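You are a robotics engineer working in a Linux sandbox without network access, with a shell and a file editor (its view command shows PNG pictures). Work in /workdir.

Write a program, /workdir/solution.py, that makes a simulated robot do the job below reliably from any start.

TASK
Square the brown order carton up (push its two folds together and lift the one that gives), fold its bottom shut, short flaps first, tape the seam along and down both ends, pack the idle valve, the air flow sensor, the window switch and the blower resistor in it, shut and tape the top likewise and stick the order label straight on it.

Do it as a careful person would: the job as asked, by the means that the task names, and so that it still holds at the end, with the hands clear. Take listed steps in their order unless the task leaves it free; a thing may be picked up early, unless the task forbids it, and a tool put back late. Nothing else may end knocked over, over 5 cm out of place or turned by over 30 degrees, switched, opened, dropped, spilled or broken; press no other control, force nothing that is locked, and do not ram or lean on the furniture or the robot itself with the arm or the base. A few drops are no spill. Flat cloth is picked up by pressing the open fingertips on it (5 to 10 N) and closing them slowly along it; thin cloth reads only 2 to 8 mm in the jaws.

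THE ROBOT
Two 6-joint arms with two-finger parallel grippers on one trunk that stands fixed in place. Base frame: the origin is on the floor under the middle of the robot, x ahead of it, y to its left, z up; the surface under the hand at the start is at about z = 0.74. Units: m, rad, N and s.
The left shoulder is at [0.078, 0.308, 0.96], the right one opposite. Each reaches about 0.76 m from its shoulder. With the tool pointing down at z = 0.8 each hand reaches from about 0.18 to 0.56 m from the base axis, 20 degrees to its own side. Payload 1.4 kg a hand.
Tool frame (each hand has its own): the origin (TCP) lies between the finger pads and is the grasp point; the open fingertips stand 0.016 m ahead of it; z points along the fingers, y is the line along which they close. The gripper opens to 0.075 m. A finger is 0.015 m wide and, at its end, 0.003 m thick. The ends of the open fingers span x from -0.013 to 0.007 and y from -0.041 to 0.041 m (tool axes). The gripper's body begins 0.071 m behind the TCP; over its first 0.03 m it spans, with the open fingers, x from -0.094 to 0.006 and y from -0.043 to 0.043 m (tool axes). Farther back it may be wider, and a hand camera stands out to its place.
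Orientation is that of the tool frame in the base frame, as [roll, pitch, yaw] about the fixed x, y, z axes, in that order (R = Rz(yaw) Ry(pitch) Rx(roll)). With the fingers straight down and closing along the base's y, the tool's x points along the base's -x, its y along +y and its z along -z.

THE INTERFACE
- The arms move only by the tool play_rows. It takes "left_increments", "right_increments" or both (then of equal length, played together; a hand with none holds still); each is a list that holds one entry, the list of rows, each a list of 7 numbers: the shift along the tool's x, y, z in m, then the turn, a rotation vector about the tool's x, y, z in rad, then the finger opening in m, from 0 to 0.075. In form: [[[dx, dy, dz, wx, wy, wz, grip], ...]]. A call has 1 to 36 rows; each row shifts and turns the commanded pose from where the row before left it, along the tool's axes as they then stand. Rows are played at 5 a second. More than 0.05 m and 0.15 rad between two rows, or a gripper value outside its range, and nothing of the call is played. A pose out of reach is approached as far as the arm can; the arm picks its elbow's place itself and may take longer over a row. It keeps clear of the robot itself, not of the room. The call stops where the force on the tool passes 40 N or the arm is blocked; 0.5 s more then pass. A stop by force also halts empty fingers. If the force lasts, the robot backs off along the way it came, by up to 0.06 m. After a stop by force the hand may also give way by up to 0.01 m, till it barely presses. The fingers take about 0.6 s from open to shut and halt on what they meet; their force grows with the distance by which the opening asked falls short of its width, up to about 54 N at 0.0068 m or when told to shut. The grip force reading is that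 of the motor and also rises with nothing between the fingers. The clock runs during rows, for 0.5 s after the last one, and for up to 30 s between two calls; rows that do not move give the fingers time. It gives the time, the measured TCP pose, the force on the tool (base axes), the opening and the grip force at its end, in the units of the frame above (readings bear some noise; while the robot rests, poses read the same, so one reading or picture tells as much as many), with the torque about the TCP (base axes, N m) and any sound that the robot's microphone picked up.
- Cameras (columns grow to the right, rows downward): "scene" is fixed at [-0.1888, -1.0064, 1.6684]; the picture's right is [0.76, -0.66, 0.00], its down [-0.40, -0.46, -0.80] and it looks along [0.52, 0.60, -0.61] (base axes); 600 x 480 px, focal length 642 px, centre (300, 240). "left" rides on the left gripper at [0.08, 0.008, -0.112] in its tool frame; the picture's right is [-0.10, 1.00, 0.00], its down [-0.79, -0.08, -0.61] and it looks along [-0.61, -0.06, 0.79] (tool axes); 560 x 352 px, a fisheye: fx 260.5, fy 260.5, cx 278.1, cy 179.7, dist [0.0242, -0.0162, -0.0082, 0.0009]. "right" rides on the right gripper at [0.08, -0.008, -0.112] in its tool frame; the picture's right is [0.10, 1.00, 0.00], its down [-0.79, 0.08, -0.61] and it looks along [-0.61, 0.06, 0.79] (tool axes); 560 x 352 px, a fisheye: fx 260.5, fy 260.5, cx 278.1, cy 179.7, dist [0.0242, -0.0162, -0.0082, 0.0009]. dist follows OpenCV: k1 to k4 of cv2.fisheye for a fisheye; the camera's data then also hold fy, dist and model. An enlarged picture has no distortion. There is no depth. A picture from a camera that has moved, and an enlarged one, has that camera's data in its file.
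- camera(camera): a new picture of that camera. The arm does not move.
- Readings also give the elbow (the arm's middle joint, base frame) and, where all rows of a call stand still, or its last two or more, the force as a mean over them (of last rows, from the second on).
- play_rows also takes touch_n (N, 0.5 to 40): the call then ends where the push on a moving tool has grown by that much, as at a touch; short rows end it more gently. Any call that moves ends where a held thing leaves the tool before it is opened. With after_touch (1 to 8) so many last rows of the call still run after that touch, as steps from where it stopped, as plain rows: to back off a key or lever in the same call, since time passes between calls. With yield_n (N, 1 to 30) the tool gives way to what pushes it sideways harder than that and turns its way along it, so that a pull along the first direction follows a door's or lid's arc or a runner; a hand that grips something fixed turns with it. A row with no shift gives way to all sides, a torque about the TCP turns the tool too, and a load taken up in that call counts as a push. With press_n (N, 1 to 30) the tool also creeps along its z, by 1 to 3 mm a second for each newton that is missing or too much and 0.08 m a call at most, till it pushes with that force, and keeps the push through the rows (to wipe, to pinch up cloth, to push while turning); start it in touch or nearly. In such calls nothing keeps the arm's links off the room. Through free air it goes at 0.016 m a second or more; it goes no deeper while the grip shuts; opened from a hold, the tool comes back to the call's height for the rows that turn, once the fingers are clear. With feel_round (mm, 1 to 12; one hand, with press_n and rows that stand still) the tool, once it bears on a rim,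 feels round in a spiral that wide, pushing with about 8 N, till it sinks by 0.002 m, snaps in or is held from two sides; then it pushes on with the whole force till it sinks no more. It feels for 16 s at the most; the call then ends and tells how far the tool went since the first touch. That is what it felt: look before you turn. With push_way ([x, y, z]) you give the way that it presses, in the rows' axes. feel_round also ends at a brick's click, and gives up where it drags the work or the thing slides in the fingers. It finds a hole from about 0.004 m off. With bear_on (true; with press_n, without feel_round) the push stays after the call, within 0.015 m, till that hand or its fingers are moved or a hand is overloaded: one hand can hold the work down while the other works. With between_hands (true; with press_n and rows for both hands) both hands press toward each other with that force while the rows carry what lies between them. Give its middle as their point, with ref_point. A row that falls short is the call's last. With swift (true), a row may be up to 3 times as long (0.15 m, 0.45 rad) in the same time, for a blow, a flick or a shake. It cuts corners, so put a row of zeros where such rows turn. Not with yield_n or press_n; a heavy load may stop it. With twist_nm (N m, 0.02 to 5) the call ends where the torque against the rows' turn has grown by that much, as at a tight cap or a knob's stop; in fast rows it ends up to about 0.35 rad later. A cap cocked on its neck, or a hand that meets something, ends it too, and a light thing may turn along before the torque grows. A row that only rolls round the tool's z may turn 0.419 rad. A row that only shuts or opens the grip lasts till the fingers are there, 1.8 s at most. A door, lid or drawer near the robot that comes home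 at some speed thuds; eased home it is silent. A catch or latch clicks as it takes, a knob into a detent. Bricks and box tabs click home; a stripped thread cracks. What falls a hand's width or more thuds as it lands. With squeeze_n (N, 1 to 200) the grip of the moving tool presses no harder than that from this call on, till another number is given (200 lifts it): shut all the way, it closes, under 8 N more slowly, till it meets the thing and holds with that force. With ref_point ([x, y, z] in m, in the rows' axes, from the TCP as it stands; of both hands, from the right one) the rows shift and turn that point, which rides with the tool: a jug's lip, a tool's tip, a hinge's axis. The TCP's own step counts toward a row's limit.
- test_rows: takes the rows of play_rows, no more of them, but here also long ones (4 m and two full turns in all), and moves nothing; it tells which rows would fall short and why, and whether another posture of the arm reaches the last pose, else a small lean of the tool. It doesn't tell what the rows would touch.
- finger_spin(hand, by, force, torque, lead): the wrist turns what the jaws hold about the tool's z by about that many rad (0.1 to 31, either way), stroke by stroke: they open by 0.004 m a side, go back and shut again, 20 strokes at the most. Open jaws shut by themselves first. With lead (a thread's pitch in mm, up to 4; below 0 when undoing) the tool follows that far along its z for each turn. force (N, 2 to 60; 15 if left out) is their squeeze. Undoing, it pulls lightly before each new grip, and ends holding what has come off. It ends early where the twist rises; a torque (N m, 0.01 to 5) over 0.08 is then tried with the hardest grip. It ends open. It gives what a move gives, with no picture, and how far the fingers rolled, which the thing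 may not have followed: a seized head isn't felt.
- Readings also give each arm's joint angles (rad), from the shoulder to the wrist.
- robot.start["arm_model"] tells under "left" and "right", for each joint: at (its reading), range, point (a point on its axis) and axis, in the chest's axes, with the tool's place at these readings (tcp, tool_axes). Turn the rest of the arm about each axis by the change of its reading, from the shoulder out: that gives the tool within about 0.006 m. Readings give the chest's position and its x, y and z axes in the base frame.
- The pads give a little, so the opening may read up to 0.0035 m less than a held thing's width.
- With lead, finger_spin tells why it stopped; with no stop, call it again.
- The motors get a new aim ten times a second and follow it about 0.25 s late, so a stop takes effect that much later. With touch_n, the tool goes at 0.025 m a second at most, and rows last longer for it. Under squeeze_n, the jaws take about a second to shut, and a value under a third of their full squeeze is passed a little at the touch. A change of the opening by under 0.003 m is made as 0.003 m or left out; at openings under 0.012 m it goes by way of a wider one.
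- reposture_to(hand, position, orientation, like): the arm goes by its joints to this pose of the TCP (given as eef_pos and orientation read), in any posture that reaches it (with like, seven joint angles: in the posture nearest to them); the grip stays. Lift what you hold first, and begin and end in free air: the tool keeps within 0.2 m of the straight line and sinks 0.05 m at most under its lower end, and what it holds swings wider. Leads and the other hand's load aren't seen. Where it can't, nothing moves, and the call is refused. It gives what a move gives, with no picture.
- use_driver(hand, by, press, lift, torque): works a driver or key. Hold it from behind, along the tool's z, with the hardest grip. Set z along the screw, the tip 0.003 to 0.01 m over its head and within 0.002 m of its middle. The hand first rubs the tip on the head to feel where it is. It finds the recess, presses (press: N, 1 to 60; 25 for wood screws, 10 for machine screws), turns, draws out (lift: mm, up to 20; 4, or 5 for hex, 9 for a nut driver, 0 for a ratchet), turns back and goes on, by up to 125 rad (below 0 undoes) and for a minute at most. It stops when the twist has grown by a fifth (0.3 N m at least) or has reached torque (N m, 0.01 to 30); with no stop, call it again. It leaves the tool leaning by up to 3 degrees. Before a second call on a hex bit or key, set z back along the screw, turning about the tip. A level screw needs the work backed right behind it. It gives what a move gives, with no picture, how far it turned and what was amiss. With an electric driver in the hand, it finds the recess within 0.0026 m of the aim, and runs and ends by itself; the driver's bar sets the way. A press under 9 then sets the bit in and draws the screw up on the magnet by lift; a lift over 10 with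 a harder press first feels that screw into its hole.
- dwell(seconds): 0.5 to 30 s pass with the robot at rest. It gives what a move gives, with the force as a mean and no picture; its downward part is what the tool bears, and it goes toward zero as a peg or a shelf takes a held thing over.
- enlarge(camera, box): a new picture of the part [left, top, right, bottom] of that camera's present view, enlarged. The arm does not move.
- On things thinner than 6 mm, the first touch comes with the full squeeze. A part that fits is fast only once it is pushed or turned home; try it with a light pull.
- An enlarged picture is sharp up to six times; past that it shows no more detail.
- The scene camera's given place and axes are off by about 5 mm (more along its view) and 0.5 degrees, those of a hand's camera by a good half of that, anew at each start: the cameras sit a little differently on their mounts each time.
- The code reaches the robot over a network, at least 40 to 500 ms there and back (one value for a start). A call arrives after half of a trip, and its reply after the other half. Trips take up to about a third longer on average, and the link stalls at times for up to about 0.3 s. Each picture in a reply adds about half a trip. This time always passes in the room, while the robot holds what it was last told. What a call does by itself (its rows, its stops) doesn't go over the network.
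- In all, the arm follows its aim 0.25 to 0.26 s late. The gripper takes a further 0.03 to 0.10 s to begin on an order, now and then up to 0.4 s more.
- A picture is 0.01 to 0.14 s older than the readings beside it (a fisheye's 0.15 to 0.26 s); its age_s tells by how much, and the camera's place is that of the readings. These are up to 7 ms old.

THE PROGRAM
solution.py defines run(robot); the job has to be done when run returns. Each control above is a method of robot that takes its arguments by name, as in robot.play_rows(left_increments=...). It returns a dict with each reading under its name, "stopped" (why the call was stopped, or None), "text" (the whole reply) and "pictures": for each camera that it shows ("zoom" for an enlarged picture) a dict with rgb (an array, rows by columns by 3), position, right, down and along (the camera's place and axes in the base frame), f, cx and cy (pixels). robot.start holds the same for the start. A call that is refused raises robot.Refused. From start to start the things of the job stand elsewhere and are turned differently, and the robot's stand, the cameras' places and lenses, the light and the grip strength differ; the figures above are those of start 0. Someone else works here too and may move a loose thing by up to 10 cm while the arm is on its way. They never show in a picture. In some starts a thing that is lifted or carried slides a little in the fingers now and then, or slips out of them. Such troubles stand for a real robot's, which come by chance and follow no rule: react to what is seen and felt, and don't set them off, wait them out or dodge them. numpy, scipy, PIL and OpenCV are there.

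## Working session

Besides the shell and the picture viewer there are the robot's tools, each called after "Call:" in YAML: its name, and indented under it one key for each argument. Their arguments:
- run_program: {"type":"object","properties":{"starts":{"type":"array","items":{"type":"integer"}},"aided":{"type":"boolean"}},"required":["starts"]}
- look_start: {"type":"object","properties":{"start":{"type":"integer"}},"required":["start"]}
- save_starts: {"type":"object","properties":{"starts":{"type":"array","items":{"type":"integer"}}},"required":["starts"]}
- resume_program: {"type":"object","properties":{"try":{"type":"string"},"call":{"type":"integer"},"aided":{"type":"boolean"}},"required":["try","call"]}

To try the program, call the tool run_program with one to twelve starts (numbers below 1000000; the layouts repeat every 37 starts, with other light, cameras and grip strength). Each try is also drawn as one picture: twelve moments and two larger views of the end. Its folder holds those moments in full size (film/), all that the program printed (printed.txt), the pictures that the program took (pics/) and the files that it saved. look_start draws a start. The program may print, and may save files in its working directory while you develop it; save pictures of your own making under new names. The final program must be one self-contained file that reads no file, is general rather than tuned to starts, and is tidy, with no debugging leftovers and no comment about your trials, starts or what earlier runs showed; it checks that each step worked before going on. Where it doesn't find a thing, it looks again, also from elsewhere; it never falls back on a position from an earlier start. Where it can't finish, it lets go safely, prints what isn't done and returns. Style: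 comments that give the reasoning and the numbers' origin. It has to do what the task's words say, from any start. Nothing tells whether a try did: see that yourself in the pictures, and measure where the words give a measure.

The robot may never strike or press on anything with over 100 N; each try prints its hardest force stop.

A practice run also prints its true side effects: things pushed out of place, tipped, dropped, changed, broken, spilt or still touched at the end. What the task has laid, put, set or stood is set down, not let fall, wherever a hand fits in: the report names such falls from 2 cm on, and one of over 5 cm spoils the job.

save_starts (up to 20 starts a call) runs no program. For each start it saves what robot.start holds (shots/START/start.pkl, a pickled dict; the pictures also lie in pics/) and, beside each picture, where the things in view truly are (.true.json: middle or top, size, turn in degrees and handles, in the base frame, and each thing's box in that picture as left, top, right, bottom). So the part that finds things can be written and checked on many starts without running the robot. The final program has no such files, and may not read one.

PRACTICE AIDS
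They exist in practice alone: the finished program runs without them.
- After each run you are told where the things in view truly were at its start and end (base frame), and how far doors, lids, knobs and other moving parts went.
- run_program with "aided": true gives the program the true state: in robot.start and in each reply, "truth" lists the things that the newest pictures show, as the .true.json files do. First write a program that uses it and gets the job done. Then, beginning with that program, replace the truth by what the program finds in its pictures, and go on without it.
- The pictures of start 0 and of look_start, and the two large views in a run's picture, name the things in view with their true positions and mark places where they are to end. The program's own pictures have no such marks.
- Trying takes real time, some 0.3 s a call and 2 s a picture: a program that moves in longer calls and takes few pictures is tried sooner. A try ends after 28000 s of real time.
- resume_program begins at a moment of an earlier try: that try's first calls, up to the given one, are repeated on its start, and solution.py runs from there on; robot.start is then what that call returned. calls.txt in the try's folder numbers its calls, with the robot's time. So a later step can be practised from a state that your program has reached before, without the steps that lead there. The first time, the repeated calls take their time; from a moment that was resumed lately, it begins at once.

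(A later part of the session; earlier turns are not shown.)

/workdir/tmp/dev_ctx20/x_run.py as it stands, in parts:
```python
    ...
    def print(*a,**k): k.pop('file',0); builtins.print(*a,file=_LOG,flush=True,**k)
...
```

```bash
cd /workdir && cat dev/m_fold.py dev/m_carton.py; cat tmp/ta.py; cat dev/go.sh
```

```text
# ------------------------------------------------------------------ folding the flaps
# A crease resists with 0.25 to 0.5 N m, far more than the light carton's friction on
# the table can answer. So no flap is pushed from the side: it is pressed from above.

BITE = 0.025                                  # how far the fingers reach over a flap's edge


def astride(holds, carton, edge, angle, lean, reach, finger=0.0):
    """Tool poses with the jaws across a flap. holds: place along the crease, tilt along it and which way round.
    The point that lies finger metres outward of the jaws' middle comes onto the flap, reach from the crease."""
    spot, tilt, turned = holds.T
    tilt = np.radians(tilt)[:, None]
    R = carton.flap(edge, lean)[:3, :3] @ frame_zy(np.sin(tilt) * Y - np.cos(tilt) * Z, turned[:, None] * X)
    point = at(carton.flap(edge, angle), spot[:, None] * Y + reach * Z)
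    return held_at(point + finger * carton.flap(edge, lean)[:3, 0], R)


class Folding(Erecting):

    def plan_stroke(self, side, edge, angles, across, aside=0.0, others_way=()):
        """The fingers' underside stays within 25 degrees of level, so that friction holds both on the flap's edge
        and on the table. The hand comes from outside the carton, or from across it."""
        carton = self.carton
        inward, along, _, middle = carton.crease(edge)[:3].T
        backward = inward if across else -inward                  # from the fingertips to the wrist
        R = attitudes(side, middle, range(15, 86, 5), range(-70, 71, 10), range(-100, 101, 10))
        R = R[-R[:, :, 2] @ backward > 0.8 * np.abs(R[:, :, 2] @ along)]
        ridges = RIDGE_WAY @ np.swapaxes(R, 1, 2)
        slopes = np.degrees(np.arctan2(ridges[..., 2], ridges @ backward))
        slope, lowest = slopes.min(1), (np.arange(len(R)), slopes.argmin(1))
        tips, ridges = (RIDGE_START @ np.swapaxes(R, 1, 2))[lowest], ridges[lowest]
        bearing = tips + BITE * ridges / length(cross(ridges, along))[:, None]
        steps, liking = [], []
        for angle in angles:
            point, under = at(carton.flap(edge, angle), FLAP * Z), bearing
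            if not across:
                off = slope - np.interp(angle, (0, 30, 70, 90, 120), (0, 8, 10, 14, 40))
            elif angle < 80:
                off = slope - 8
            else:
                point, under = at(carton.flap(edge, angle), (FLAP - BITE) * Z), tips
                off = np.minimum(slope - 20, 0)
            fit = np.abs(off) < 9
            if not fit.any():
                return None, np.inf
            spots = np.repeat(np.linspace(-1, 1, 3) * (0.02 if edge in ENDS else 0.035), fit.sum())
            steps.append(pose(point + (aside + spots[:, None]) * along - np.tile(under[fit], (3, 1)), np.tile(R[fit], (3, 1, 1))))
            liking.append(10 * np.abs(spots) + np.tile(off[fit] / 12, 3) ** 2)
        for k, T in enumerate(others_way):
            liking[k] += crowding(side, inverse(side, steps[k])[0], 0, swept(other(side), [T]))
        boxes = self.boxes("carton") + (carton.boxes(left=180, right=90) if edge == LEFT else carton.boxes(**{edge: 180}))
        way, worst = self.choose(side, steps, [boxes] * len(steps), liking, opening=0, alone=True)
        return way, worst + 0.3 * across

    def hold_near_flap(self, way):
        """The left hand keeps it level from beyond the carton's end, clear of the right flap and of the hand that folds that."""
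        spots = at(self.carton.flap(NEAR, 98), grid([0], (0.02, 0.03, 0.04), (0.045, 0.06)))
        options = np.concatenate([poking(spot, attitudes(LEFT, spot, range(20, 66, 5), rolls=range(-45, 46, 15)), Z) for spot in spots])
        boxes = self.boxes("carton") + [box for angle in (0, 30, 60, 90) for box in self.carton.boxes(near=180, right=angle)]
        T = self.beside(LEFT, options, 0.06, boxes, 0, swept(RIGHT, way))[0]
        self.go_both({LEFT: pose(0.06 * Z) @ T, RIGHT: pose(0.03 * Z) @ way[0]})
        self.line({LEFT: T}, pace=0.01, push={LEFT: -4 * Z})
        trace(self, LEFT, 'hold')

    def stroke(self, side, edge, angles, way):
        """Lay the shut fingers flat on a flap's edge and stroke it over. Gives how many steps the flap followed."""
        inward = self.carton.crease(edge)[:3, 0]
        for k, (angle, T) in enumerate(zip(angles, way)):
            # The weight that tips a short flap over, measured; a long crease takes more by its length.
            push = np.interp(angle, (0, 15, 50), (0.5, 1.2, 0)) * inward - np.interp(angle, (0, 15, 30, 70, 110), (3.5, 6.5, 7.5, 5, 3)) * Z
            if edge in SIDES:
                push *= LONG / SHORT * np.interp(angle, (45, 90), (1, 2.3 if edge == LEFT else 1))
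            self.line({side: T}, pace=0.008, push={side: push})
            trace(self, side, angle)
            if edge in SIDES and self.arm[side].lag[2] > 0.016:       # it is wedged on a short flap
                self.stay([side], 10, push={side: push - 10 * Z})
                trace(self, side, 'harder')
            if self.arm[side].lag[2] > 0.025:
                return k
        return len(way)

    def lift_off(self, side, way):
        """Back along a stroke as far as the flap springs after the fingers, and up."""
        self.line({side: way[::-1] + [pose(0.05 * Z) @ way[0]]}, pace=0.015, push={side: 0 * Z})

    def stroke_flap(self, edge):
        """Tells whether it gave. The right hand folds both long flaps, the left one from across the right one."""
        angles = (min(self.carton.folded[edge], 12), 15, 30, 50, 70, 88) + (106, 120) * (edge in ENDS)
        hands = product(SIDES, (False, True)) if edge in ENDS else [(RIGHT, edge == LEFT)]
        plans = [(*self.plan_stroke(side, edge, angles, across), side) for side, across in hands]
        way, _, side = min(plans, key=lambda plan: plan[1])
        note(self, side, way, [plan[1] for plan in plans])
        if edge == RIGHT:
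            self.hold_near_flap(way)
        else:
            self.make_room(side)
            self.go(side, pose(0.03 * Z) @ way[0], 0)
        done = self.stroke(side, edge, angles, way)
        self.lift_off(side, way[min(done, 3):done + 1])
        if edge == RIGHT:
            self.line({LEFT: pose(0.06 * Z) @ self.arm[LEFT].aim}, pace=0.015, push={LEFT: 0 * Z})
        return 88 in angles[:done]

    def fold_short_flap(self, edge):
        """Tells whether it has gone over; it then springs back to about 60 degrees, and the next time to 80."""
        gave = self.stroke_flap(edge)
        if gave:
            self.carton.folded[edge] = 80 if self.carton.folded[edge] else 60
        self.find_carton()
        return gave

    def spread_flap(self, edge, bend):
        """A long flap that leans in by 3 degrees stops the short ones. It is bent out, and keeps about a quarter of that.
        Meanwhile the hand presses down and inward, or the carton would tip over with it."""
        carton, angle = self.carton, self.carton.folded[edge]
        holds = astride(grid((-0.04, 0, 0.04), range(-60, 61, 10), (1, -1)), carton, edge, angle, angle, FLAP - BITE)
        above, bent = pose(0.04 * Z), carton.flap(edge, -bend) @ inv(carton.flap(edge, angle))
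        boxes = self.boxes("carton") + carton.boxes(**{edge: 180})
        plans = [(*self.easiest(side, holds, [pose(), above, bent], boxes, 1 + holds[:, 2, 2], opening=0.05, alone=True), side)
                 for side in SIDES]
        T, cost, side = min(plans, key=lambda plan: plan[1])
        note(self, side, [T], [plan[1] for plan in plans])
        if cost > 50:
            return
        self.make_room(side)
        self.go(side, above @ T, 0.05)
        self.settle(side, within=0.003)
        self.line({side: T}, pace=0.012)
        self.grasp(side, (CARD / 4, 3 * CARD), 30)
        self.line({side: bent @ T}, pace=0.008, rest=10, push={side: 3 * carton.crease(edge)[:3, 0] - 12 * Z})
        trace(self, side, 'bent'); TRACE and box_true(self)
        self.line({side: between(T, bent @ T, 0.3)}, pace=0.012, push={side: 0 * Z})
        self.arm[side].empty()
        self.set_grip(side, 0.05)
        self.line({side: above @ T})
        self.find_carton(**{edge: 0})
        TRACE and box_true(self)

    def fold_long_flap(self, edge):
        """Tells whether it has gone over; it then springs back to about 45 degrees, and else to about 12."""
        gave = self.stroke_flap(edge)
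        self.carton.folded[edge] = 12
        self.find_carton([self.carton.moved()] * int(gave), **{edge: 45 if gave else 12})
        if self.carton.folded[edge] != 45:
            self.report("the %s long flap is stuck" % edge)
        return self.carton.folded[edge] == 45

    def plan_squeeze(self, side, edge, stations):
        carton = self.carton
        holds = grid(np.linspace(-0.05, 0.05, 11), range(-40, 41, 5), (1, -1))
        boxes, leans = self.boxes("carton") + carton.boxes(**{edge: 180}), np.arange(-40, 41, 5)
        poses = np.array([[astride(holds, carton, edge, angle, lean, reach, -opening / 2) for lean in leans]
                          for angle, reach, opening in stations])
        costs = np.array([self.strain(side, T, boxes, opening=station[2], alone=True)[1] + leans[:, None] ** 2 / 900
                          for T, station in zip(poses, stations)])
        total = costs.min(1).sum(0) + 10 * np.abs(holds[:, 0]) + (holds[:, 1] / 30) ** 2
        best = total.argmin()
        return [T[cost[:, best].argmin(), best] for T, cost in zip(poses, costs)], total.min()

    def squeeze_crease(self, edge, until, seconds):
        """A short flap springs back by 50 to 75 degrees and would jam the long ones.
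        Press it down with one finger and shut the jaws on it and its wall, so that it stays level."""
        gap = 0.009 + 0.035 * np.tan(np.radians(180 - until))
        first = min(self.carton.folded[edge], 80)
        stations = [(32, 0.088, OPEN), (first, 0.05, OPEN), (90, 0.05, OPEN), (120, 0.056, OPEN), (until + 6, 0.033, gap)]
        plans = [(*self.plan_squeeze(side, edge, stations), side) for side in SIDES]
        way, _, side = min(plans, key=lambda plan: plan[1])
        note(self, side, way, [plan[1] for plan in plans])
        self.make_room(side)
        self.go(side, way[0], OPEN)
        self.line({side: way[1:4]}, pace=0.008, push={side: -3.5 * Z})
        self.line({side: way[4]}, pace=0.002, grip={side: (OPEN, gap)}, squeeze_n=12)
        self.wait(seconds)
        trace(self, side, until)
        self.line({side: way[3]}, pace=0.004, grip={side: (gap, OPEN)})
        self.line({side: way[2::-1]}, pace=0.012, push={side: 0 * Z})

# ------------------------------------------------------------------ the carton
# Sizes between the creases, as measured on the carton; its weight in N as read while it hangs in the jaws.

LONG, SHORT, WALL, FLAP, CARD, CARTON_WEIGHT = 0.24, 0.17, 0.101, 0.085, 0.004, 1.1
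NEAR, FAR = ENDS = ("near", "far")
INWARD = {NEAR: 0, RIGHT: 90, FAR: 180, LEFT: 270}
SHUT = dict.fromkeys(INWARD, 90)


class Carton:
    """The opened carton. Its frame lies amid the creases of the end in work, x along the seam, z out of that end.
    Its height runs from there to the other end, with that end's flaps while they are open."""

    def __init__(self, frame, height, shear=0.0, folded=None):
        self.frame, self.height, self.shear = frame, height, shear
        self.folded = dict(folded or dict.fromkeys(INWARD, 0.0))

    @property
    def middle(self):
        return at(self.frame, -WALL / 2 * Z)

    def moved(self, x=0.0, y=0.0, yaw=0.0, shear=0.0):
        move = standing(x, y, yaw, 0)
        return Carton(pose(self.middle) @ move @ pose(-self.middle) @ self.frame, self.height, self.shear + shear, self.folded)

    def crease(self, edge):
        """A frame on a flap's crease, x inward. The short flaps are creased one thickness lower."""
        R, shear = rot(Z, INWARD[edge]), rot(Z, self.shear)
        if edge in ENDS:
            return self.frame @ pose(R @ (-LONG / 2, 0, -CARD), shear @ R)
        return self.frame @ pose(shear @ R @ (-SHORT / 2, 0, 0), R)

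    def flap(self, edge, angle=None):
        """That frame turned with the flap, which runs along its z."""
        return self.crease(edge) @ pose(R=rot(Y, self.folded[edge] if angle is None else angle))

    def boxes(self, **angles):
        boxes = []
        for edge in INWARD:
            crease, half = self.crease(edge), np.array([CARD, SHORT if edge in ENDS else LONG, 0]) / 2
            depth = self.height - 2 * CARD * (edge in ENDS)
            flap = crease @ pose(R=rot(Y, angles.get(edge, self.folded[edge])))
            boxes += [Box(crease, -half - depth * Z, half), Box(flap, -half, half + FLAP * Z)]
        return boxes

    def corners(self):
        return np.vstack(corners_of(self.boxes()))

    def tape(self, eye, ends):
        """The corners of the tape, which is 0.048 wide, along the seam or down the ends, unless that point sees it edge on or from behind."""
        pieces = [(self.frame @ pose(CARD / 2 * Z), LONG / 2)]
        if ends:
            pieces = [(self.frame @ pose((way * (LONG + CARD) / 2, 0, -0.02), rot(Y, 90 * way)), 0.02) for way in (1, -1)]
        return [Box(frame, (-half, -0.02, 0), (half, 0.02, 0)).corners() for frame, half in pieces if unit(at(inv(frame), eye))[2] > 0.25]

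    def resting(self, table):
        """The four ways in which it may come to rest round its long axis, the nearest first."""
        points, axis = at(inv(self.frame), self.corners()), self.frame[:3, 0] * (1, 1, 0)
        middle = (points.min(0) + points.max(0)) / 2
        frames = [held_at(at(self.frame, middle), frame_zx(rot(axis, turn) @ Z, axis), middle) for turn in (0, 90, 180, 270)]
        return [Carton(pose((table - at(frame, points)[:, 2].min()) * Z) @ frame, self.height, self.shear, self.folded)
                for frame in sorted(frames, key=lambda frame: apart(frame, self.frame)[1])]
import glob,re,numpy as np,sys
rows=[]
for d in sorted(sum((glob.glob('runs/%d_start*'%n) for n in (105,106,110,113)),[])):
    t=open(d+'/log.txt').read()
    for part in re.split(r'(?=SAVED ready)',t)[1:]:
        name=part.split()[1]; ok='SAVED s6' in part or 'SAVED s10' in part
        if name.startswith('ready0') and 'SAVED s6' in part: part=part[:part.index('SAVED s6')]
        elif 'SAVED s10' in part: part=part[:part.index('SAVED s10')]
        m=re.search(r'l alone err \[(.*?)\].*?\n.*?match ([\d.]+).*?yaw (\S+) .*?moved \[(.*?)\] \| true (.*?)\[',part,re.S)
        if not m: 
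            if not ok: print(d[5:],name,'no hold',re.findall(r'MISSED (.*)',part)[:1])
            continue
        mv=np.array(m[4].split(),float); yaw=np.radians(float(m[3])); lat=mv@[-np.sin(yaw),np.cos(yaw)]
        heard=''.join(w[0] for l in re.findall(r'heard: (.*)',part) for w in re.findall('rip|snap',l))
        rows.append((name[5],lat,ok))
        if not ok or abs(lat)>15: print(d[5:],name,'OK' if ok else 'bad','lat %.0f'%lat,'err',m[1],m[5],re.sub(r'r+',lambda x:str(len(x[0])),heard),re.findall(r'MISSED (.{0,45})',part)[:1],re.findall(r'in hand (.*)',part)[:1])
for k in '04':
    l=np.array([r[1] for r in rows if r[0]==k]); print(k,len(l),np.percentile(l,(0,10,50,90,100)).round(),np.mean([r[2] for r in rows if r[0]==k]))
#!/bin/bash
# go.sh 'settings' : build the dev program
cd /workdir; echo "$1" | dev/mk.sh $(cat dev/mods) x_run
```

```bash
cd /workdir && python3 - <<'E'
t=open('runs/113_start157/log.txt').read()
i=t.index('SAVED ready0'); j=t.index('SAVED s6')
print(t[i:j][:14000])
E
```

```text
SAVED ready0 after call 204 t=478
hold_flaps right[0] [(42, 59, 7)]
   r across err [  2.  -3. -16.] [-1.  1. 13.]
   l hold err [-7. 12. -6.] [ 1.  2. 26.]
   l alone err [-8. 11. -7.] [-2.  3. 24.]
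  seen [217] t=507 match 0.981 [ 0.464 -0.172  0.864] yaw -48.2 shear 0.0 moved [-4. -2.] | true btf=7 lw=89 [ 6.  8. -7.] -1.6
  rivals [(20088, 0.0, -3005, 0, -0.99)]
  handle 0.60 1075.7156
  [226] gap 0.0218 roller [ 411. -143. -118.] F [ 1.  0. -7.] 
  in hand 0.89 [-1.  0. -5.]
   >> [235] heard: rip
  [236] gap 0.0218 roller [129.   2. -35.] F [12.  3. -2.] TRUE h-6 c-3 r0
   >> [237] heard: rip
  [238] gap 0.0218 roller [128.  -1. -10.] F [10.  3. -4.] TRUE h-7 c-4 r-0
   >> [242] heard: rip
  [243] gap 0.0218 roller [113.  -5.  11.] F [4. 2. 4.] TRUE h-7 c-6 r-4
   >> [244] heard: rip, rip
  [245] gap 0.0218 roller [43. -5. 11.] F [3. 2. 5.] TRUE h-3 c-2 r-2
   >> [250] heard: rip, rip
  [251] gap 0.0218 roller [-22.  -1.  12.] F [4. 3. 3.] TRUE h0 c2 r5
   >> [252] heard: rip, rip
  [253] gap 0.0218 roller [-77.   1.  13.] F [1. 2. 2.] TRUE h2 c5 r10
   >> [254] heard: rip, rip
  [255] gap 0.0218 roller [-115.    2.   13.] F [ 1. -0.  3.] TRUE h5 c8 r12
   >> [259] heard: rip
  [260] gap 0.0218 roller [-132.   -4.   -8.] F [-10.   4.  -4.] TRUE h6 c7 r8
   >> [261] heard: rip
  [262] gap 0.0218 roller [-132.   -0.  -21.] F [-7. -2.  0.] TRUE h7 c8 r9
  [269] gap 0.0218 roller [-132.    3.  -61.] F [-7. -1.  0.] 
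  [270] gap 0.0218 roller [-132.    4.  -62.] F [-9.  3. -4.] 
   >> [271] heard: snap
  [271] gap 0.0218 roller [-129.    5.  -63.] F [-11.   2.  -3.] 
   r down 0.0218 err [2. 0. 4.] [ 0. -1. -2.]
  seen [287] t=634 match 0.991 [ 0.466 -0.179  0.864] yaw -43.3 shear 0.0 moved [ 3. -9.] | true lw=89 [ 0.  0. -7.] 1.7
  rivals [(7943, -0.0, 748, 320, 0.92), (7625, -0.0, 729, 315, 0.92)]
  634 s: the seam is not taped yet
  work cost 0.0
  gun [293] match 0.99 [ 0.483 -0.601  0.757] 30 [ 3.  4. -7.] 0.9
SAVED ready0_293 after call 293 t=643
hold_flaps right[0] [(42, 59, 6)]
   r across err [ -4.  -3. -16.] [-2. -1. 14.]
   l hold err [-12.  17.  -7.] [-1.  2. 25.]
   l alone err [-13.  16.  -8.] [-3.  3. 25.]
  seen [305] t=669 match 0.992 [ 0.467 -0.171  0.864] yaw -44.2 shear 0.0 moved [1. 8.] | true ftf=5 lw=89 [-2.  4. -7.] 0.6
  rivals [(17690, 0.0, 2593, 0, 0.97)]
  handle 0.63 1092.4209
  [314] gap 0.0218 roller [ 399. -174. -120.] F [ 1.  1. -7.] 
  in hand 0.90 [ 1.  0. -5.]
   >> [324] heard: rip
  [325] gap 0.0218 roller [132.   0. -40.] F [12.  3. -2.] TRUE h-9 c-5 r1
   >> [326] heard: rip, rip
  [327] gap 0.0218 roller [131.  -3. -15.] F [12.  3. -2.] TRUE h-11 c-8 r-3
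   >> [331] heard: rip
  [332] gap 0.0218 roller [114.  -3.  11.] F [4. 2. 5.] TRUE h-11 c-8 r-3
   >> [333] heard: rip, rip
  [334] gap 0.0218 roller [47. -4. 11.] F [4. 2. 4.] TRUE h-11 c-9 r-5
   >> [339] heard: rip, rip
  [340] gap 0.0218 roller [-19.   1.  12.] F [3. 3. 4.] TRUE h-7 c-4 r1
   >> [341] heard: rip, rip, rip
  [342] gap 0.0218 roller [-70.   0.  12.] F [3. 2. 4.] TRUE h-9 c-5 r1
   >> [343] heard: rip, rip
  [344] gap 0.0218 roller [-112.    0.   13.] F [1. 0. 4.] TRUE h-8 c-5 r0
   >> [348] heard: rip
  [349] gap 0.0218 roller [-131.   -4.  -11.] F [-7.  4. -4.] TRUE h-8 c-6 r-3
   >> [350] heard: rip
  [351] gap 0.0218 roller [-129.   -2.  -24.] F [-6. -1. -0.] TRUE h-5 c-4 r-3
  [351] gap 0.0218 roller [-129.   -2.  -24.] F [-6. -1. -0.] 
  [352] gap 0.0218 roller [-129.    1.  -24.] F [-7. -0. -6.] 
   >> [353] heard: snap
  [353] gap 0.0218 roller [-129.    4.  -25.] F [-7. -1. -7.] 
   r down 0.0218 err [ 1. -2.  7.] [ 1. -1. -2.]
  seen [369] t=788 match 0.991 [ 0.471 -0.178  0.864] yaw -41.7 shear 0.0 moved [ 4. -7.] | true lw=89 [ 1.  1. -7.] 1.9
  rivals [(7985, -0.0, 729, 316, 0.91), (7676, -0.0, 725, 307, 0.91)]
```

```bash
cd /workdir && cat dev/x_run.py | head -150; for s in 156 157 158 159 162 164; do echo == $s; cat runs/112_start$s/printed.txt | head -40; done
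```

```text
import builtins,traceback
if not DRY:
    _LOG=open('log.txt','w')
    def print(*a,**k): k.pop('file',0); builtins.print(*a,file=_LOG,flush=True,**k)
def run(robot):
    global TRACE
    TRACE=not DRY
    g=Job(robot); steps=g.steps(); k=FIRST
    if RESUME and not DRY: load(g,*RESUME); FIX(g)
    try:
        for k in range(0 if DRY else FIRST,LAST):
            print('== %d %s [%d] t=%.0f'%(k,steps[k][0],NCALL[0],g.readings['clock']))
            g.persist(steps[k][1]); save(g,'s%d'%(k+1) if k else 'found')
        builtins.print('DONE',LAST)
    except (Failed,robot.Refused) as e:
        if DRY: raise
        print(traceback.format_exc()); builtins.print('FAILED step',k,e)
    except Exception:
        print(traceback.format_exc()); raise
    g.let_go(); DRY or box_true(g)
RESUME=None; FIRST=0; LAST=13; LIMIT=9000; FIX=lambda g:None
== 156
   51 s: done finding the things
  116 s: done making room
  244 s: done squaring the carton up
  292 s: done standing it up
  472 s: done folding the bottom
  683 s: the seam is not taped yet
  844 s: done taping the bottom
  981 s: done turning it over
 1318 s: done packing the parts
 1464 s: done folding the top
 1625 s: done taping the top
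 1681 s: done putting the tape gun back
 1756 s: done laying the label on
 1834 s: done pressing the label down
== 157
   51 s: done finding the things
   51 s: done making room
  191 s: done squaring the carton up
  266 s: done standing it up
  422 s: done folding the bottom
  615 s: the seam is not taped yet
  767 s: done taping the bottom
  877 s: done turning it over
 1199 s: done packing the parts
 1335 s: done folding the top
 1488 s: done taping the top
 1533 s: done putting the tape gun back
 1605 s: done laying the label on
 1682 s: done pressing the label down
== 158
   60 s: done finding the things
  135 s: done making room
  330 s: done squaring the carton up
  380 s: done standing it up
  596 s: done folding the bottom
  839 s: the seam is not taped yet
 1015 s: done taping the bottom
 1138 s: done turning it over
 1343 s: a part has been moved
 1521 s: done packing the parts
 1680 s: done folding the top
 1866 s: done taping the top
 1921 s: done putting the tape gun back
 2000 s: done laying the label on
 2085 s: done pressing the label down
== 159
   50 s: done finding the things
   50 s: done making room
  185 s: done squaring the carton up
  256 s: done standing it up
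  423 s: done folding the bottom
  576 s: the tape has not taken
  623 s: the seam is not taped yet
  788 s: done taping the bottom
  910 s: done turning it over
 1012 s: a part has been moved
 1258 s: done packing the parts
 1431 s: done folding the top
 1597 s: done taping the top
 1649 s: done putting the tape gun back
 1720 s: done laying the label on
 1791 s: done pressing the label down
== 162
   49 s: done finding the things
   96 s: stopped in row 9 (right hand): the held thing left the tool; the commanded pose is now the measured one
  119 s: done making room
  255 s: done squaring the carton up
  298 s: done standing it up
  507 s: done folding the bottom
  707 s: done taping the bottom
  818 s: done turning it over
 1148 s: done packing the parts
 1340 s: done folding the top
 1505 s: done taping the top
 1557 s: done putting the tape gun back
 1657 s: done laying the label on
 1727 s: done pressing the label down
== 164
   45 s: done finding the things
   45 s: done making room
  198 s: done squaring the carton up
  275 s: the right arm cannot reach
  319 s: the jaws have not got the thing
  361 s: the jaws have not got the thing
  420 s: done standing it up
  604 s: done folding the bottom
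  798 s: done taping the bottom
  893 s: done turning it over
  993 s: the jaws have not got the thing
 1412 s: done packing the parts
 1586 s: done folding the top
 1739 s: the seam is not taped yet
 1871 s: the tape has not taken
 1914 s: the seam is not taped yet
 1999 s: the tape has not taken
 2039 s: the seam is not taped yet
 2207 s: done taping the top
 2255 s: done putting the tape gun back
 2412 s: done laying the label on
 2477 s: done pressing the label down
```

```bash
cd /workdir && grep -n "def gun_error" -A22 dev/*.py | head -40; cat > tmp/tb.py <<'E'
import glob,re,numpy as np,sys
for d in sorted(sum((glob.glob('runs/%d_start*'%n) for n in map(int,sys.argv[1:])),[])):
    t=open(d+'/log.txt').read()
    for part in re.split(r'(?=SAVED ready)',t)[1:]:
        name=part.split()[1]
        for e in ('SAVED s6','SAVED s10'):
            if e in part: part=part[:part.index(e)]; break
        if 'in hand' not in part: continue
        body=part[part.index('in hand'):]
        out=[];n=0;tot=0
        for l in body.splitlines():
            if 'heard' in l: n+=l.count('rip'); tot+=l.count('rip')
            m=re.search(r'roller \[(.*?)\].*TRUE h(\S+) c(\S+) r(\S+)',l)
            if m: out.append('%d/%3d'%(n,int(m[4]))); n=0
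        print('%-13s %-11s %2d'%(d[5:],name,tot),' '.join(out),'+%d'%n, '' if tot>=14 else '<<<<')
E
python3 tmp/tb.py 105 106 110 113
```

```text
dev/x_fold.py:29:def gun_error(g,pic=0):
dev/x_fold.py-30-    if DRY or not g.carton: return
dev/x_fold.py-31-    a=g.arm[RIGHT]; G=a.tool@inv(g.gun_hold); TRUTH.clear(); (TRACE>1 or pic and 'truth' in g.readings) and cam(g,'scene'); t=TRUTH.get('red tape gun'); C=g.carton.frame; B=box_of(TRUTH,0); e=''
dev/x_fold.py-32-    if t and B is not None and t.get('handles'):
dev/x_fold.py-33-        y=B[:3,1]*np.sign(B[:3,1]@C[:3,1]); c,h=[(np.array(p)-B[:3,3])@y*1000 for p in (t['centre'],t['handles'][0])]; e='TRUE h%.0f c%.0f r%.0f'%(h,c,c+1.5*(c-h))
dev/x_fold.py-34-    print('  [%d] gap %.4f roller'%(NCALL[0],a.gap),(at(inv(C)@G,ROLLER)*1000).round(),'F',(a.force@C[:3,:3]).round(),e,*[x for x in truth_line().split() if x[0] in 'fb' and 30<int(x.split('=')[1])<89])
dev/x_fold.py-35-    TRACE>1 and zoomat(g,at(G,ROLLER),150)
dev/x_fold.py-36-
dev/x_fold.py-37-NAMES=('idle valve','air flow sensor','window switch','blower resistor')
dev/x_fold.py-38-def seen_parts(g,views,found):
dev/x_fold.py-39-    print('  parts [%d]'%NCALL[0],' | '.join('%.3f %.3f y%d m%.2f'%(*p[:2,3],wrap(heading(p[:3,0]),180),m) for p,m,*_ in found))
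dev/x_fold.py-40-    if len(views)<5: cv2.imwrite('part%04d.jpg'%NCALL[0],np.hstack([overlay(v,[part_box(p,PART) for p,m,*_ in found],1) for v in views]))
dev/x_fold.py-41-def parts_true(g):
dev/x_fold.py-42-    if DRY: return
dev/x_fold.py-43-    print('   true',' | '.join('%s %s y%d t%d'%(n[0],(at(inv(g.carton.frame),TRUTH[n]['centre'])*1000).round(),wrap(TRUTH[n]['yaw']-heading(g.carton.frame[:3,0]),180),TRUTH[n].get('tilt',0)) for n in NAMES if n in TRUTH))
dev/x_fold.py-44-def label_true(g,side):
dev/x_fold.py-45-    if DRY or TRACE<2: return
dev/x_fold.py-46-    a=g.arm[side]; TRUTH.clear(); cam(g,'scene'); t=TRUTH.get('order label',{}); f=TRUTH.get('label feeder',{})
dev/x_fold.py-47-    print('  [%d] gap %.4f tip'%(NCALL[0],a.gap),a.tip.round(3),'err',((a.tip-at(a.aim,TIP))*1000).round(),'F',a.force.round(),'label',t.get('centre'),t.get('yaw'),'tilt',t.get('tilt'),t.get('foot_top_z'),t.get('size'),'feeder',f.get('centre'))
dev/x_fold.py-48-    zoomat(g,t.get('centre',a.tip),110)
105_start124  ready0_212  14 1/  2 1/  4 2/ -1 2/ -3 2/  1 3/  7 2/  8 1/  2 0/  6 +0 
105_start124  ready4      14 1/  2 1/  1 2/  3 2/ -2 2/ -1 3/  2 2/  9 1/  4 0/  1 +0 
105_start125  ready0      17 1/ -3 0/ -1 2/ -5 3/-10 2/ -1 3/  1 2/  7 0/ -4 1/ -5 +3 
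105_start125  ready4      14 1/  4 1/ 11 1/  1 3/  3 2/  8 3/ 13 1/ 13 1/  7 1/ 11 +0 
105_start126  ready0      13 1/  4 1/ -2 1/ -3 2/ -4 2/ -2 2/  1 2/  3 0/ -3 1/  0 +1 <<<<
105_start126  ready0_280  14 1/ -3 1/ -5 1/ -1 3/ -3 2/  0 2/  1 2/  3 0/ -1 1/ -1 +1 
105_start126  ready4      14 1/ -3 1/ -7 1/ -9 2/ -7 2/  0 2/  3 2/  0 1/  0 1/  4 +1 
105_start127  ready0      17 1/ 14 1/ 10 1/ 11 3/  7 2/ 12 3/ 11 2/ 14 0/  5 1/  7 +3 
105_start127  ready4       2 1/  4 1/ -4 0/-42 0/-44 +0 <<<<
105_start127  ready4_663  15 1/ -1 2/ -1 1/  2 2/ -3 2/  2 3/ -1 1/ -2 2/  4 0/  5 +1 
105_start128  ready0      14 1/  2 0/  6 2/  8 2/  3 2/  4 3/  5 1/  4 1/  1 1/  3 +1 
105_start129  ready0      15 1/ -3 1/  1 1/  1 3/ -2 2/  2 3/  3 2/  0 1/ -2 1/ -2 +0 
105_start129  ready4      17 1/ -1 1/  1 1/  1 3/ -6 2/  1 3/  3 2/  2 1/  2 0/  4 +3 
105_start130  ready0      16 1/ -3 1/ -1 2/  0 3/ -2 2/  1 3/  0 2/ -1 1/ -8 1/ -5 +0 
105_start130  ready4      14 1/  3 1/  4 1/  4 2/  1 2/  5 2/  3 2/  6 1/  1 0/  4 +2 
105_start130  ready4_694  14 1/ -9 1/ -3 1/ -9 2/ -7 2/ -4 2/ -5 2/ -6 1/-10 1/ -7 +1 
105_start131  ready0      14 1/ -1 1/ -4 1/ -2 2/ -5 2/ -1 2/  4 2/  3 1/  0 1/  2 +1 
105_start132  ready0      16 1/  1 1/ -1 2/  3 3/ -3 2/ -2 3/ -3 2/ -2 1/ -2 1/ -2 +0 
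105_start133  ready0       2 1/ -2 1/ -6 0/  1 0/  0 +0 <<<<
105_start133  ready0_254  14 1/  5 1/  1 1/  3 3/ -3 2/  0 3/  0 1/  5 0/ -3 1/ -3 +1 
105_start133  ready4      15 1/  4 1/  0 1/  0 3/  0 2/  3 2/  4 2/  6 1/  0 1/  1 +1 
105_start134  ready0      14 1/  1 0/  1 2/ -1 2/ -1 2/ -1 3/  3 1/  2 1/  1 1/  1 +1 
105_start134  ready4      15 1/ -6 1/ -5 1/-11 2/ -8 2/ -2 3/  2 1/  7 1/ -3 1/ -1 +2 
105_start135  ready0      12 1/  0 0/ -3 2/ -6 2/ -5 2/ -2 2/ -2 2/  3 0/-33 0/-25 +1 <<<<
105_start135  ready0_259  14 1/  1 0/ -2 2/  0 2/  0 2/  2 2/  6 2/  4 1/ -3 1/ -1 +1 
105_start135  ready4      14 1/  0 1/  1 1/  2 2/ -5 2/  0 3/ -1 2/ -3 1/  0 1/  1 +0 
106_start125  ready0      12 1/  4 1/  3 1/ -5 3/ -1 2/  0 3/  3 1/  4 0/ -1 0/ -1 +0 <<<<
106_start125  ready0_332  14 1/  1 1/  1 1/ -3 3/ -4 2/ -1 3/  1 1/  1 1/ -1 1/ -1 +0 
106_start125  ready4_784  13 1/ -7 1/ -1 1/-11 2/ -9 2/ -6 3/ -1 2/ -3 0/-11 0/-44 +1 <<<<
106_start125  ready4_869  13 1/  2 1/  8 1/ -4 2/ -1 2/  1 2/  9 1/ 13 0/-22 0/-22 +3 <<<<
106_start128  ready0      14 1/ -1 1/ -4 1/ -3 2/ -7 2/ -3 2/  2 2/  4 1/ -1 1/  3 +1 
106_start128  ready4      14 1/  3 1/ -3 1/ -2 3/ -4 2/  3 3/  4 1/  4 1/  2 1/  5 +0 
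106_start131  ready0      15 1/ -4 1/ -2 1/ -3 3/ -2 2/  0 3/  5 2/  8 1/  5 1/  6 +0 
106_start131  ready4      12 1/  5 1/  6 1/  3 2/  3 2/  8 3/ 13 1/ 13 0/ 16 0/ 15 +1 <<<<
106_start131  ready4_623  17 1/  1 1/  2 2/  3 3/ -5 2/  1 3/  1 2/  4 1/  2 0/  3 +2 
106_start136  ready0      14 1/ -2 1/ -4 1/ -3 2/ -4 2/ -1 2/  0 2/  3 1/  0 1/ -1 +1 
106_start136  ready4      14 1/  3 1/ -3 1/ -1 2/ -2 2/  5 2/  4 2/  3 1/  0 1/  1 +1 
106_start137  ready0      15 1/ -2 1/  2 2/  5 2/ -2 2/  0 3/ -1 2/ -4 1/ -7 0/ -7 +1 
106_start137  ready4      14 1/ -2 1/ -4 1/ -7 2/ -7 2/ -1 2/ -4 2/  1 1/ -9 1/ -8 +1 
106_start138  ready0      14 1/ -2 1/ -2 1/ -6 2/ -5 2/  2 2/  2 2/  1 1/ -1 1/ -1 +1 
106_start138  ready4      14 1/ -2 1/ -3 1/ -4 2/ -6 2/ -1 2/  1 2/  2 1/ -2 1/ -1 +1 
106_start139  ready0      14 1/  6 1/  2 1/  6 2/  4 2/  5 3/  6 2/  7 1/  3 1/  6 +0 
106_start139  ready4      14 1/ -3 1/ -3 1/ -4 2/ -5 2/  1 3/  5 2/  4 1/  3 0/  3 +1 
106_start140  ready0      16 1/ -3 1/ -1 1/ -3 2/ -4 2/ -3 3/  3 2/  3 1/  4 0/  3 +3 
106_start141  ready0      14 1/ -2 1/ -1 1/ -2 2/ -2 2/  3 2/  3 2/  5 1/  3 1/  5 +1 
106_start141  ready4      14 1/ -2 1/ -1 1/ -5 2/ -2 2/  2 2/  3 2/  2 1/  5 1/  6 +1 
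106_start142  ready0       5 1/ 16 0/ 17 1/ 12 2/ 14 1/ 18 0/ 19 0/ 18 +0 <<<<
106_start142  ready0_355   2 0/ 17 0/ 20 0/ 14 2/ 15 +0 <<<<
106_start142  ready0_426   1 0/ 14 0/ 16 0/ 16 0/ 15 +1 <<<<
106_start142  ready0_519  14 1/  0 1/  1 1/ -2 2/ -4 2/  2 2/  1 2/  2 1/ -1 1/  0 +1 
106_start142  ready4_988  14 1/  1 1/  3 1/ -4 3/ -3 2/  3 3/  9 1/  8 0/  4 1/  7 +1 
106_start143  ready0      15 1/  3 0/ -4 2/ -2 3/ -2 3/ -1 2/ -3 2/ -4 1/ -7 1/ -5 +0 
106_start143  ready4      12 1/ -3 1/ -7 1/ -9 2/ -8 2/ -5 2/  0 2/  1 0/-33 0/-35 +1 <<<<
106_start143  ready4_662  14 1/ -8 1/ -6 1/-11 2/-11 2/ -4 3/ -2 2/  1 1/-18 0/-30 +1 
106_start144  ready0      15 1/  1 1/ -4 2/ -1 3/ -5 2/ -2 3/ -1 1/  0 1/ -5 1/ -5 +0 
110_start125  ready0      14 1/ -3 1/  2 1/ -5 2/ -4 2/  2 3/  7 2/  9 0/ -4 1/ -1 +1 
110_start125  ready4      14 1/  1 1/  2 1/ -8 3/ -4 2/  0 2/  4 2/  9 1/ -3 1/  0 +0 
110_start140  ready0      14 1/ -1 1/ -2 1/ -2 2/ -1 2/  2 2/  8 2/  9 1/  1 1/  4 +1 
110_start140  ready4      14 1/ -3 1/  0 1/ -3 3/ -1 2/  4 2/  6 2/  6 1/  8 1/ 11 +0 
110_start143  ready0      14 1/  1 1/ -1 1/ -2 3/ -7 2/ -3 2/ -5 2/ -1 0/ -7 1/-11 +1 
110_start143  ready4      14 1/ -6 1/ -2 1/-10 2/-10 2/ -5 3/  2 1/  4 1/ -4 1/ -2 +1 
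110_start144  ready0      14 1/  3 1/  0 1/ -1 2/ -2 2/ -1 2/  2 2/  0 1/ -5 1/ -5 +1 
110_start144  ready4      15 1/  3 1/  2 1/  0 2/ -1 2/  1 2/  1 2/  4 1/  0 1/  0 +2 
110_start145  ready0      14 1/  3 0/ -2 1/  3 2/  1 2/  4 3/  4 2/  5 1/  5 1/  6 +1 
110_start145  ready4      14 1/  3 2/  0 1/  1 2/ -1 2/  1 2/  3 2/  3 1/ -4 1/ -3 +0 
110_start146  ready0      14 1/  4 1/  1 2/  5 2/  2 2/  4 2/  8 2/  8 0/  9 1/ 11 +1 
110_start146  ready4      14 1/  3 1/  3 1/  3 3/  2 2/  4 2/  5 2/  1 0/  5 1/  5 +1 
110_start147  ready0_263  15 1/  4 0/ -2 2/  0 3/ -2 2/  0 3/  3 2/  5 0/ -4 1/ -3 +1 
110_start147  ready4      14 1/  3 1/  2 1/ -2 3/ -3 2/ -2 2/  3 2/  7 1/ -1 1/ -1 +0 
110_start148  ready0      14 1/  2 1/ -1 1/  3 2/ -1 2/  5 3/  6 2/  4 1/  4 1/  6 +0 
110_start148  ready4      14 1/  0 1/ -2 1/ -1 2/ -4 2/ -1 3/  2 2/  1 1/ -3 1/  0 +0 
110_start149  ready0      12 1/  3 1/  3 1/  3 3/  3 1/  4 3/  7 2/  9 0/ 15 0/ 18 +0 <<<<
110_start149  ready0_385   5 0/ 17 1/ 13 0/ 15 2/ 13 2/ 14 0/ 21 0/ 27 +0 <<<<
110_start149  ready0_463  14 1/ -4 1/ -4 1/ -5 2/ -8 2/  1 3/  6 2/  3 1/ -1 1/  3 +0 
110_start149  ready4       3 1/ -1 1/  0 0/-24 0/-20 +1 <<<<
110_start149  ready4_1133  3 1/  0 1/ 16 0/ -9 0/-16 +1 <<<<
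110_start149  ready4_1219  6 1/ 13 1/ 15 1/-10 2/-10 1/ 17 0/ 24 0/  5 +0 <<<<
110_start149  ready4_1305  1 0/  9 0/ 12 0/-18 1/-12 +0 <<<<
110_start149  ready4_1376  4 1/ -3 0/  2 1/-20 1/  3 1/-17 0/ -6 0/ 12 +0 <<<<
110_start149  ready4_1474  0  +0 <<<<
110_start149  ready4_1581  7 1/  3 1/  4 0/-18 1/ -2 4/  9 0/-15 0/-15 +0 <<<<
110_start149  ready4_1678  4 1/  0 1/ 16 0/ -6 1/-11 1/  2 0/ 15 0/ -3 +0 <<<<
110_start149  ready4_1788  4 0/ 20 3/ 18 0/ -1 0/-15 +1 <<<<
110_start150  ready0      14 1/ -5 1/ -6 1/ -7 3/ -7 2/ -7 2/ -1 2/ -1 1/ -7 1/ -7 +0 
110_start150  ready4      14 1/ -4 1/ -6 1/ -9 3/-11 2/ -2 2/  1 2/ -2 1/ -4 1/ -4 +0 
110_start151  ready0       8 1/-15 1/ -7 1/ -5 2/ -1 2/  4 1/ 11 0/ 15 +0 <<<<
110_start151  ready0_254  15 1/  3 1/  4 1/  3 3/  1 2/  7 3/ 10 2/  5 1/  4 0/  5 +1 
110_start151  ready4       4 1/  4 1/  3 0/-16 1/ 21 0/ 21 0/ 13 0/ 11 +1 <<<<
110_start151  ready4_730  15 1/  4 1/  3 1/  5 2/  0 2/  6 2/  4 2/  4 1/  0 1/  1 +2 
110_start152  ready0      14 1/  1 1/  3 1/  5 2/  3 2/  2 3/  5 2/  9 1/  6 1/  6 +0 
113_start154  ready0       2 1/  6 0/  2 1/  8 0/  2 +0 <<<<
113_start154  ready0_264   2 1/  8 1/  9 0/ 10 0/  8 +0 <<<<
113_start154  ready0_347   0  +0 <<<<
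113_start154  ready0_425  14 1/ -1 1/ -5 1/ -6 3/ -6 2/ -8 2/ -8 2/ -7 1/-12 0/-18 +1 
113_start155  ready0      15 1/  7 1/  5 1/ 13 2/  4 2/  6 3/  6 2/  9 1/ 10 0/  9 +2 
113_start157  ready0      13 1/  0 1/  0 1/ -4 2/ -2 2/  5 2/ 10 2/ 12 1/  8 1/  9 +0 <<<<
113_start157  ready0_293  15 1/  1 2/ -3 1/ -3 2/ -5 2/  1 3/  1 2/  0 1/ -3 1/ -3 +0 
113_start164  ready0      15 1/  2 1/  3 1/  5 3/ -1 2/  4 3/ 10 2/  5 1/  4 1/  4 +0 
```

```bash
cd /workdir && python3 - <<'E'
t=open('runs/113_start154/log.txt').read()
i=t.index('SAVED ready0')
print('\n'.join(l for l in t[i-1500:].splitlines() if 'roller' not in l and 'heard' not in l)[:9000])
E
ls runs/113_start154 | head -30; ls runs/113_start154/pics | sed -n 1,200p | tr '\n' ' ' | cut -c1-1500
```

```text
err [-4.  0. -5.] [-1. -4. 10.]
   r 30 err [-1.  2. -4.] [-3.  2. 11.]
   r 50 err [-2.  1. -8.] [-2.  2.  6.]
   r 70 err [ -3.   1. -11.] [-2.  2.  4.]
   r 88 err [-5.  0. -9.] [-5.  3.  4.]
  seen [159] t=419 match 0.941 [ 0.405 -0.292  0.867] yaw -49.8 shear -1.1 moved [ -9. -16.] | true fbf=46 lbf=88 rbf=93 lw=89 [-5.  4. -2.] 2.0
  rivals [(20825, 0.0, 0, 0, 0.0), (19645, 0.0, 0, 0, 0.0)]
stroke_flap right[0.34] [(29, 62, 4), (24, 63, 0), (20, 64, -6), (14, 65, -12), (6, 63, -16), (8, 48, -31)]
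   r 0.0 err [-3.  2. -2.] [ 2. -1.  8.]
   r 15 err [-4.  1. -0.] [ 5.  1. 11.]
   r 30 err [-3.  1.  1.] [ 3. -1. 12.]
   r 50 err [-7. -1. -6.] [ 2.  1. 10.]
   r 70 err [ -3.   2. -12.] [ 2.  4. 12.]
   r 88 err [-12.   7.  -4.] [-2.  3.  9.]
  seen [171] t=450 match 0.941 [ 0.394 -0.298  0.867] yaw -51.2 shear 0.0 moved [-10.  -7.] | true bbf=50 fbf=46 lbf=88 rbf=93 ftf=3 lw=89 [ 1. 20. -2.] 2.4
  rivals [(15233, 0.0, 0, 0, 0.0), (14609, 0.0, 0, 0, 0.0)]
SAVED s5 after call 171 t=450
== 5 taping the bottom [171] t=450
  work cost 10.0
workplace right[1.49] [(54, 64, -34)]
shove right[   0.   1038.11 1008.46] [(12, 22, 75)]
  shove from [ 0.394 -0.298] -51 to [ 0.418 -0.28 ] -51 goal [ 0.42  -0.275] -50
  seen [180] t=479 match 0.967 [ 0.416 -0.283  0.867] yaw -51.3 shear 0.0 moved [-2. -3.] | true bbf=50 fbf=46 lbf=88 rbf=93 ftf=3 lw=89 [ 2. 22. -2.] 2.1
  work cost 1.8
workplace right[1.44] [(54, 64, -34)]
  gun [187] match 0.98 [ 0.298 -0.782  0.76 ] 1 [22. 11. -1.] 3.5
SAVED ready0 after call 187 t=498
hold_flaps right[0] [(35, 62, -1)]
   r across err [ -4.  -2. -11.] [ 1. -1. 17.]
   l hold err [-11.   2. -19.] [ 1. -1. 18.]
   l alone err [-10.   2. -19.] [ 0.  1. 19.]
  seen [199] t=528 match 0.975 [ 0.4   -0.299  0.867] yaw -49.4 shear 0.0 moved [-16. -17.] | true fbf=75 rbf=93 ftf=16 lw=90 [ 0. 17. -0.] 4.3
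  rivals [(17434, -0.0, -2994, 0, -0.99)]
  handle 0.53 1106.784
  in hand 0.69 [ 2.   1.5 -3. ]
  585 s: the tape has not taken
MISSED the tape has not taken
   r down 0.0218 err [ 1. -4.  1.] [-1. -0. -0.]
  gun [245] match 0.94 [ 0.3   -0.787  0.76 ] 1 [23. 10. -1.] 4.5
  seen [248] t=638 match 0.928 [ 0.392 -0.294  0.867] yaw -53.0 shear 0.0 moved [-2. -2.] | true bbf=53 fbf=41 lbf=88 rbf=92 ftf=6 lw=89 [-0. 20. -1.] 2.6
  rivals [(14833, -0.0, -1608, -491, -0.81), (15029, -0.0, -1585, -479, -0.81)]
  638 s: the seam is not taped yet
  work cost 8.0
workplace right[1.5] [(54, 64, -34)]
shove right[   0.   1041.46 1007.13] [(13, 21, 77)]
  shove from [ 0.392 -0.294] -53 to [ 0.416 -0.275] -49 goal [ 0.42  -0.275] -50
  seen [257] t=663 match 0.957 [ 0.419 -0.283  0.867] yaw -45.9 shear 0.0 moved [ 3. -8.] | true bbf=53 fbf=41 lbf=88 rbf=92 ftf=5 lw=89 [ 0. 20. -2.] 2.3
  work cost 2.6
workplace right[1.46] [(54, 64, -34)]
  gun [264] match 0.97 [ 0.3   -0.786  0.76 ] 1 [23. 11. -1.] 3.9
SAVED ready0_264 after call 264 t=682
hold_flaps right[0] [(35, 62, -2)]
   r across err [ -3.  -1. -11.] [ 2.  0. 14.]
   l hold err [-10.   5. -20.] [-0.  0. 20.]
   l alone err [ -5.   7. -21.] [-0. -0. 18.]
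  seen [277] t=712 match 0.965 [ 0.422 -0.284  0.867] yaw -48.3 shear 0.0 moved [ 3. -1.] | true fbf=46 rbf=92 btf=7 ftf=9 lw=90 [10. 23. -1.] -0.5
  rivals [(20663, -0.0, -2304, 0, -0.99)]
  handle 0.51 1131.1768
  in hand 0.71 [ 0.   1.5 -9. ]
  777 s: the tape has not taken
MISSED the tape has not taken
   r down 0.0218 err [-1. -4.  6.] [-0.  2. -2.]
  gun [328] match 0.94 [ 0.299 -0.791  0.76 ] 3 [24. 10. -1.] 3.9
  seen [331] t=833 match 0.933 [ 0.392 -0.293  0.867] yaw -47.8 shear 0.0 moved [-23. -16.] | true bbf=53 fbf=43 rbf=92 ftf=6 lw=88 [ 0. 20. -1.] 2.9
  rivals [(15523, 0.0, -1652, -493, -0.81), (15792, 0.0, -1658, -489, -0.82)]
  833 s: the seam is not taped yet
  work cost 11.3
workplace right[1.5] [(54, 64, -34)]
shove right[   0.   1038.67 1009.91] [(10, 23, 70)]
  shove from [ 0.392 -0.293] -48 to [ 0.415 -0.274] -52 goal [ 0.42  -0.275] -50
  seen [340] t=860 match 0.952 [ 0.412 -0.273  0.867] yaw -53.6 shear 0.0 moved [-3.  0.] | true bbf=53 fbf=43 rbf=92 ftf=5 lw=88 [-2. 21. -2.] 2.9
  work cost 1.0
  gun [347] match 0.97 [ 0.298 -0.79   0.76 ] 2 [23. 11. -1.] 2.7
SAVED ready0_347 after call 347 t=875
hold_flaps right[0] [(35, 62, -1)]
   r across err [ -4.   0. -13.] [ 0. -0. 12.]
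   l hold err [-15.  20. -19.] [-5.  4. 21.]
   l alone err [-13.  22. -19.] [-3.  4. 21.]
  seen [361] t=909 match 0.985 [ 0.403 -0.282  0.867] yaw -52.6 shear 0.0 moved [-10.  -9.] | true fbf=46 rbf=92 ftf=12 lw=88 [-1. 19. -1.] 4.0
  rivals [(18558, -0.0, -3103, 0, -0.99)]
  handle 0.54 1101.3794
  in hand 0.48 [ 11.    1.5 -13. ]
  939 s: the tape gun has slid in the jaws
MISSED the tape gun has slid in the jaws
   r down 0.0218 err [ 3. -5. 19.] [ 0.  1. -0.]
  gun [393] match 0.95 [ 0.31  -0.797  0.76 ] 4 [25. 11. -1.] 3.9
  seen [396] t=992 match 0.951 [ 0.413 -0.292  0.867] yaw -53.8 shear 0.0 moved [  5. -13.] | true bbf=53 fbf=46 rbf=92 ftf=5 lw=88 [ 0. 22. -2.] 3.2
  rivals [(15094, -0.0, -1573, -558, -0.83), (15450, -0.0, -1579, -558, -0.84)]
  992 s: the seam is not taped yet
  work cost 1.5
workplace right[1.47] [(54, 64, -34)]
  gun [403] match 0.99 [ 0.31  -0.794  0.76 ] 3 [25. 14. -1.] 2.9
lay_gun_ready right[0.66] [(3, 15, 102)]
shift_gun right[0.61] [(9, 44, -77)]
  handle 0.80 1090.8545
   r down 0.0218 err [-0. -1.  8.] [ 0. -0. -1.]
  gun [425] match 0.98 [ 0.296 -0.779  0.76 ] -1 [22. 14. -1.] 2.6
SAVED ready0_425 after call 425 t=1048
hold_flaps right[0] [(35, 62, -2)]
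   r across err [ -4.  -2. -12.] [ 1. -1. 15.]
   l hold err [-17.  17. -20.] [-3.  2. 23.]
   l alone err [-17.  17. -20.] [-2.  4. 24.]
  seen [438] t=1080 match 0.977 [ 0.399 -0.305  0.867] yaw -53.3 shear 0.0 moved [-14. -13.] | true fbf=81 rbf=92 ftf=15 lw=88 [ 1. 18. -0.] 3.7
  rivals [(18056, -0.0, -3192, 0, -0.99)]
  handle 0.49 1144.4333
  in hand 0.68 [ 1.   1.5 -4. ]
WATCHDOG
calls.txt
film
film.png
found.pkl
hand0210.png
hand0291.png
hand0374.png
hand0451.png
log.txt
pics
printed.txt
ready0.pkl
ready0_264.pkl
ready0_347.pkl
ready0_425.pkl
s2.pkl
s3.pkl
s4.pkl
s5.pkl
seen0036.jpg
seen0060.jpg
seen0089.jpg
seen0104.jpg
seen0119.jpg
seen0134.jpg
seen0145.jpg
seen0159.jpg
seen0171.jpg
seen0180.jpg
seen0187.jpg
000_left.json 000_left.png 000_right.json 000_right.png 000_scene.json 000_scene.png 004_left.json 004_left.png 005_right.json 005_right.png 009_left.json 009_left.png 010_right.json 010_right.png 014_left.json 014_left.png 015_right.json 015_right.png 019_left.json 019_left.png 020_right.json 020_right.png 025_left.json 025_left.png 026_right.json 026_right.png 030_left.json 030_left.png 031_right.json 031_right.png 035_left.json 035_left.png 036_right.json 036_right.png 042_right.json 042_right.png 046_right.json 046_right.png 050_right.json 050_right.png 073_right.json 073_right.png 077_right.json 077_right.png 112_left.json 112_left.png 113_right.json 113_right.png 131_left.json 131_left.png 132_right.json 132_right.png 148_left.json 148_left.png 150_right.json 150_right.png 166_left.json 166_left.png 167_right.json 167_right.png 178_left.json 178_left.png 179_right.json 179_right.png 195_left.json 195_left.png 208_left.json 208_left.png 217_left.json 217_left.png 218_right.json 218_right.png 223_right.json 223_right.png 226_right.json 226_right.png 239_right.json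 239_right.png 242_right.json 242_right.png 251_right.json 251_right.png 258_scene.json 258_scene.png 260_scene.json 260_scene.png 265_scene.json 265_scene.png 267_scene.json 267_scene.png 284_right.json 284_right.png 287_right.json 287_right.png 290_left.json 290_left.png 299_left.json 299_left.png 300_right.json 300_right.png 304_right.json 304_right.png 308_right.json 308_right.png 321_right.json 321_right.png
```

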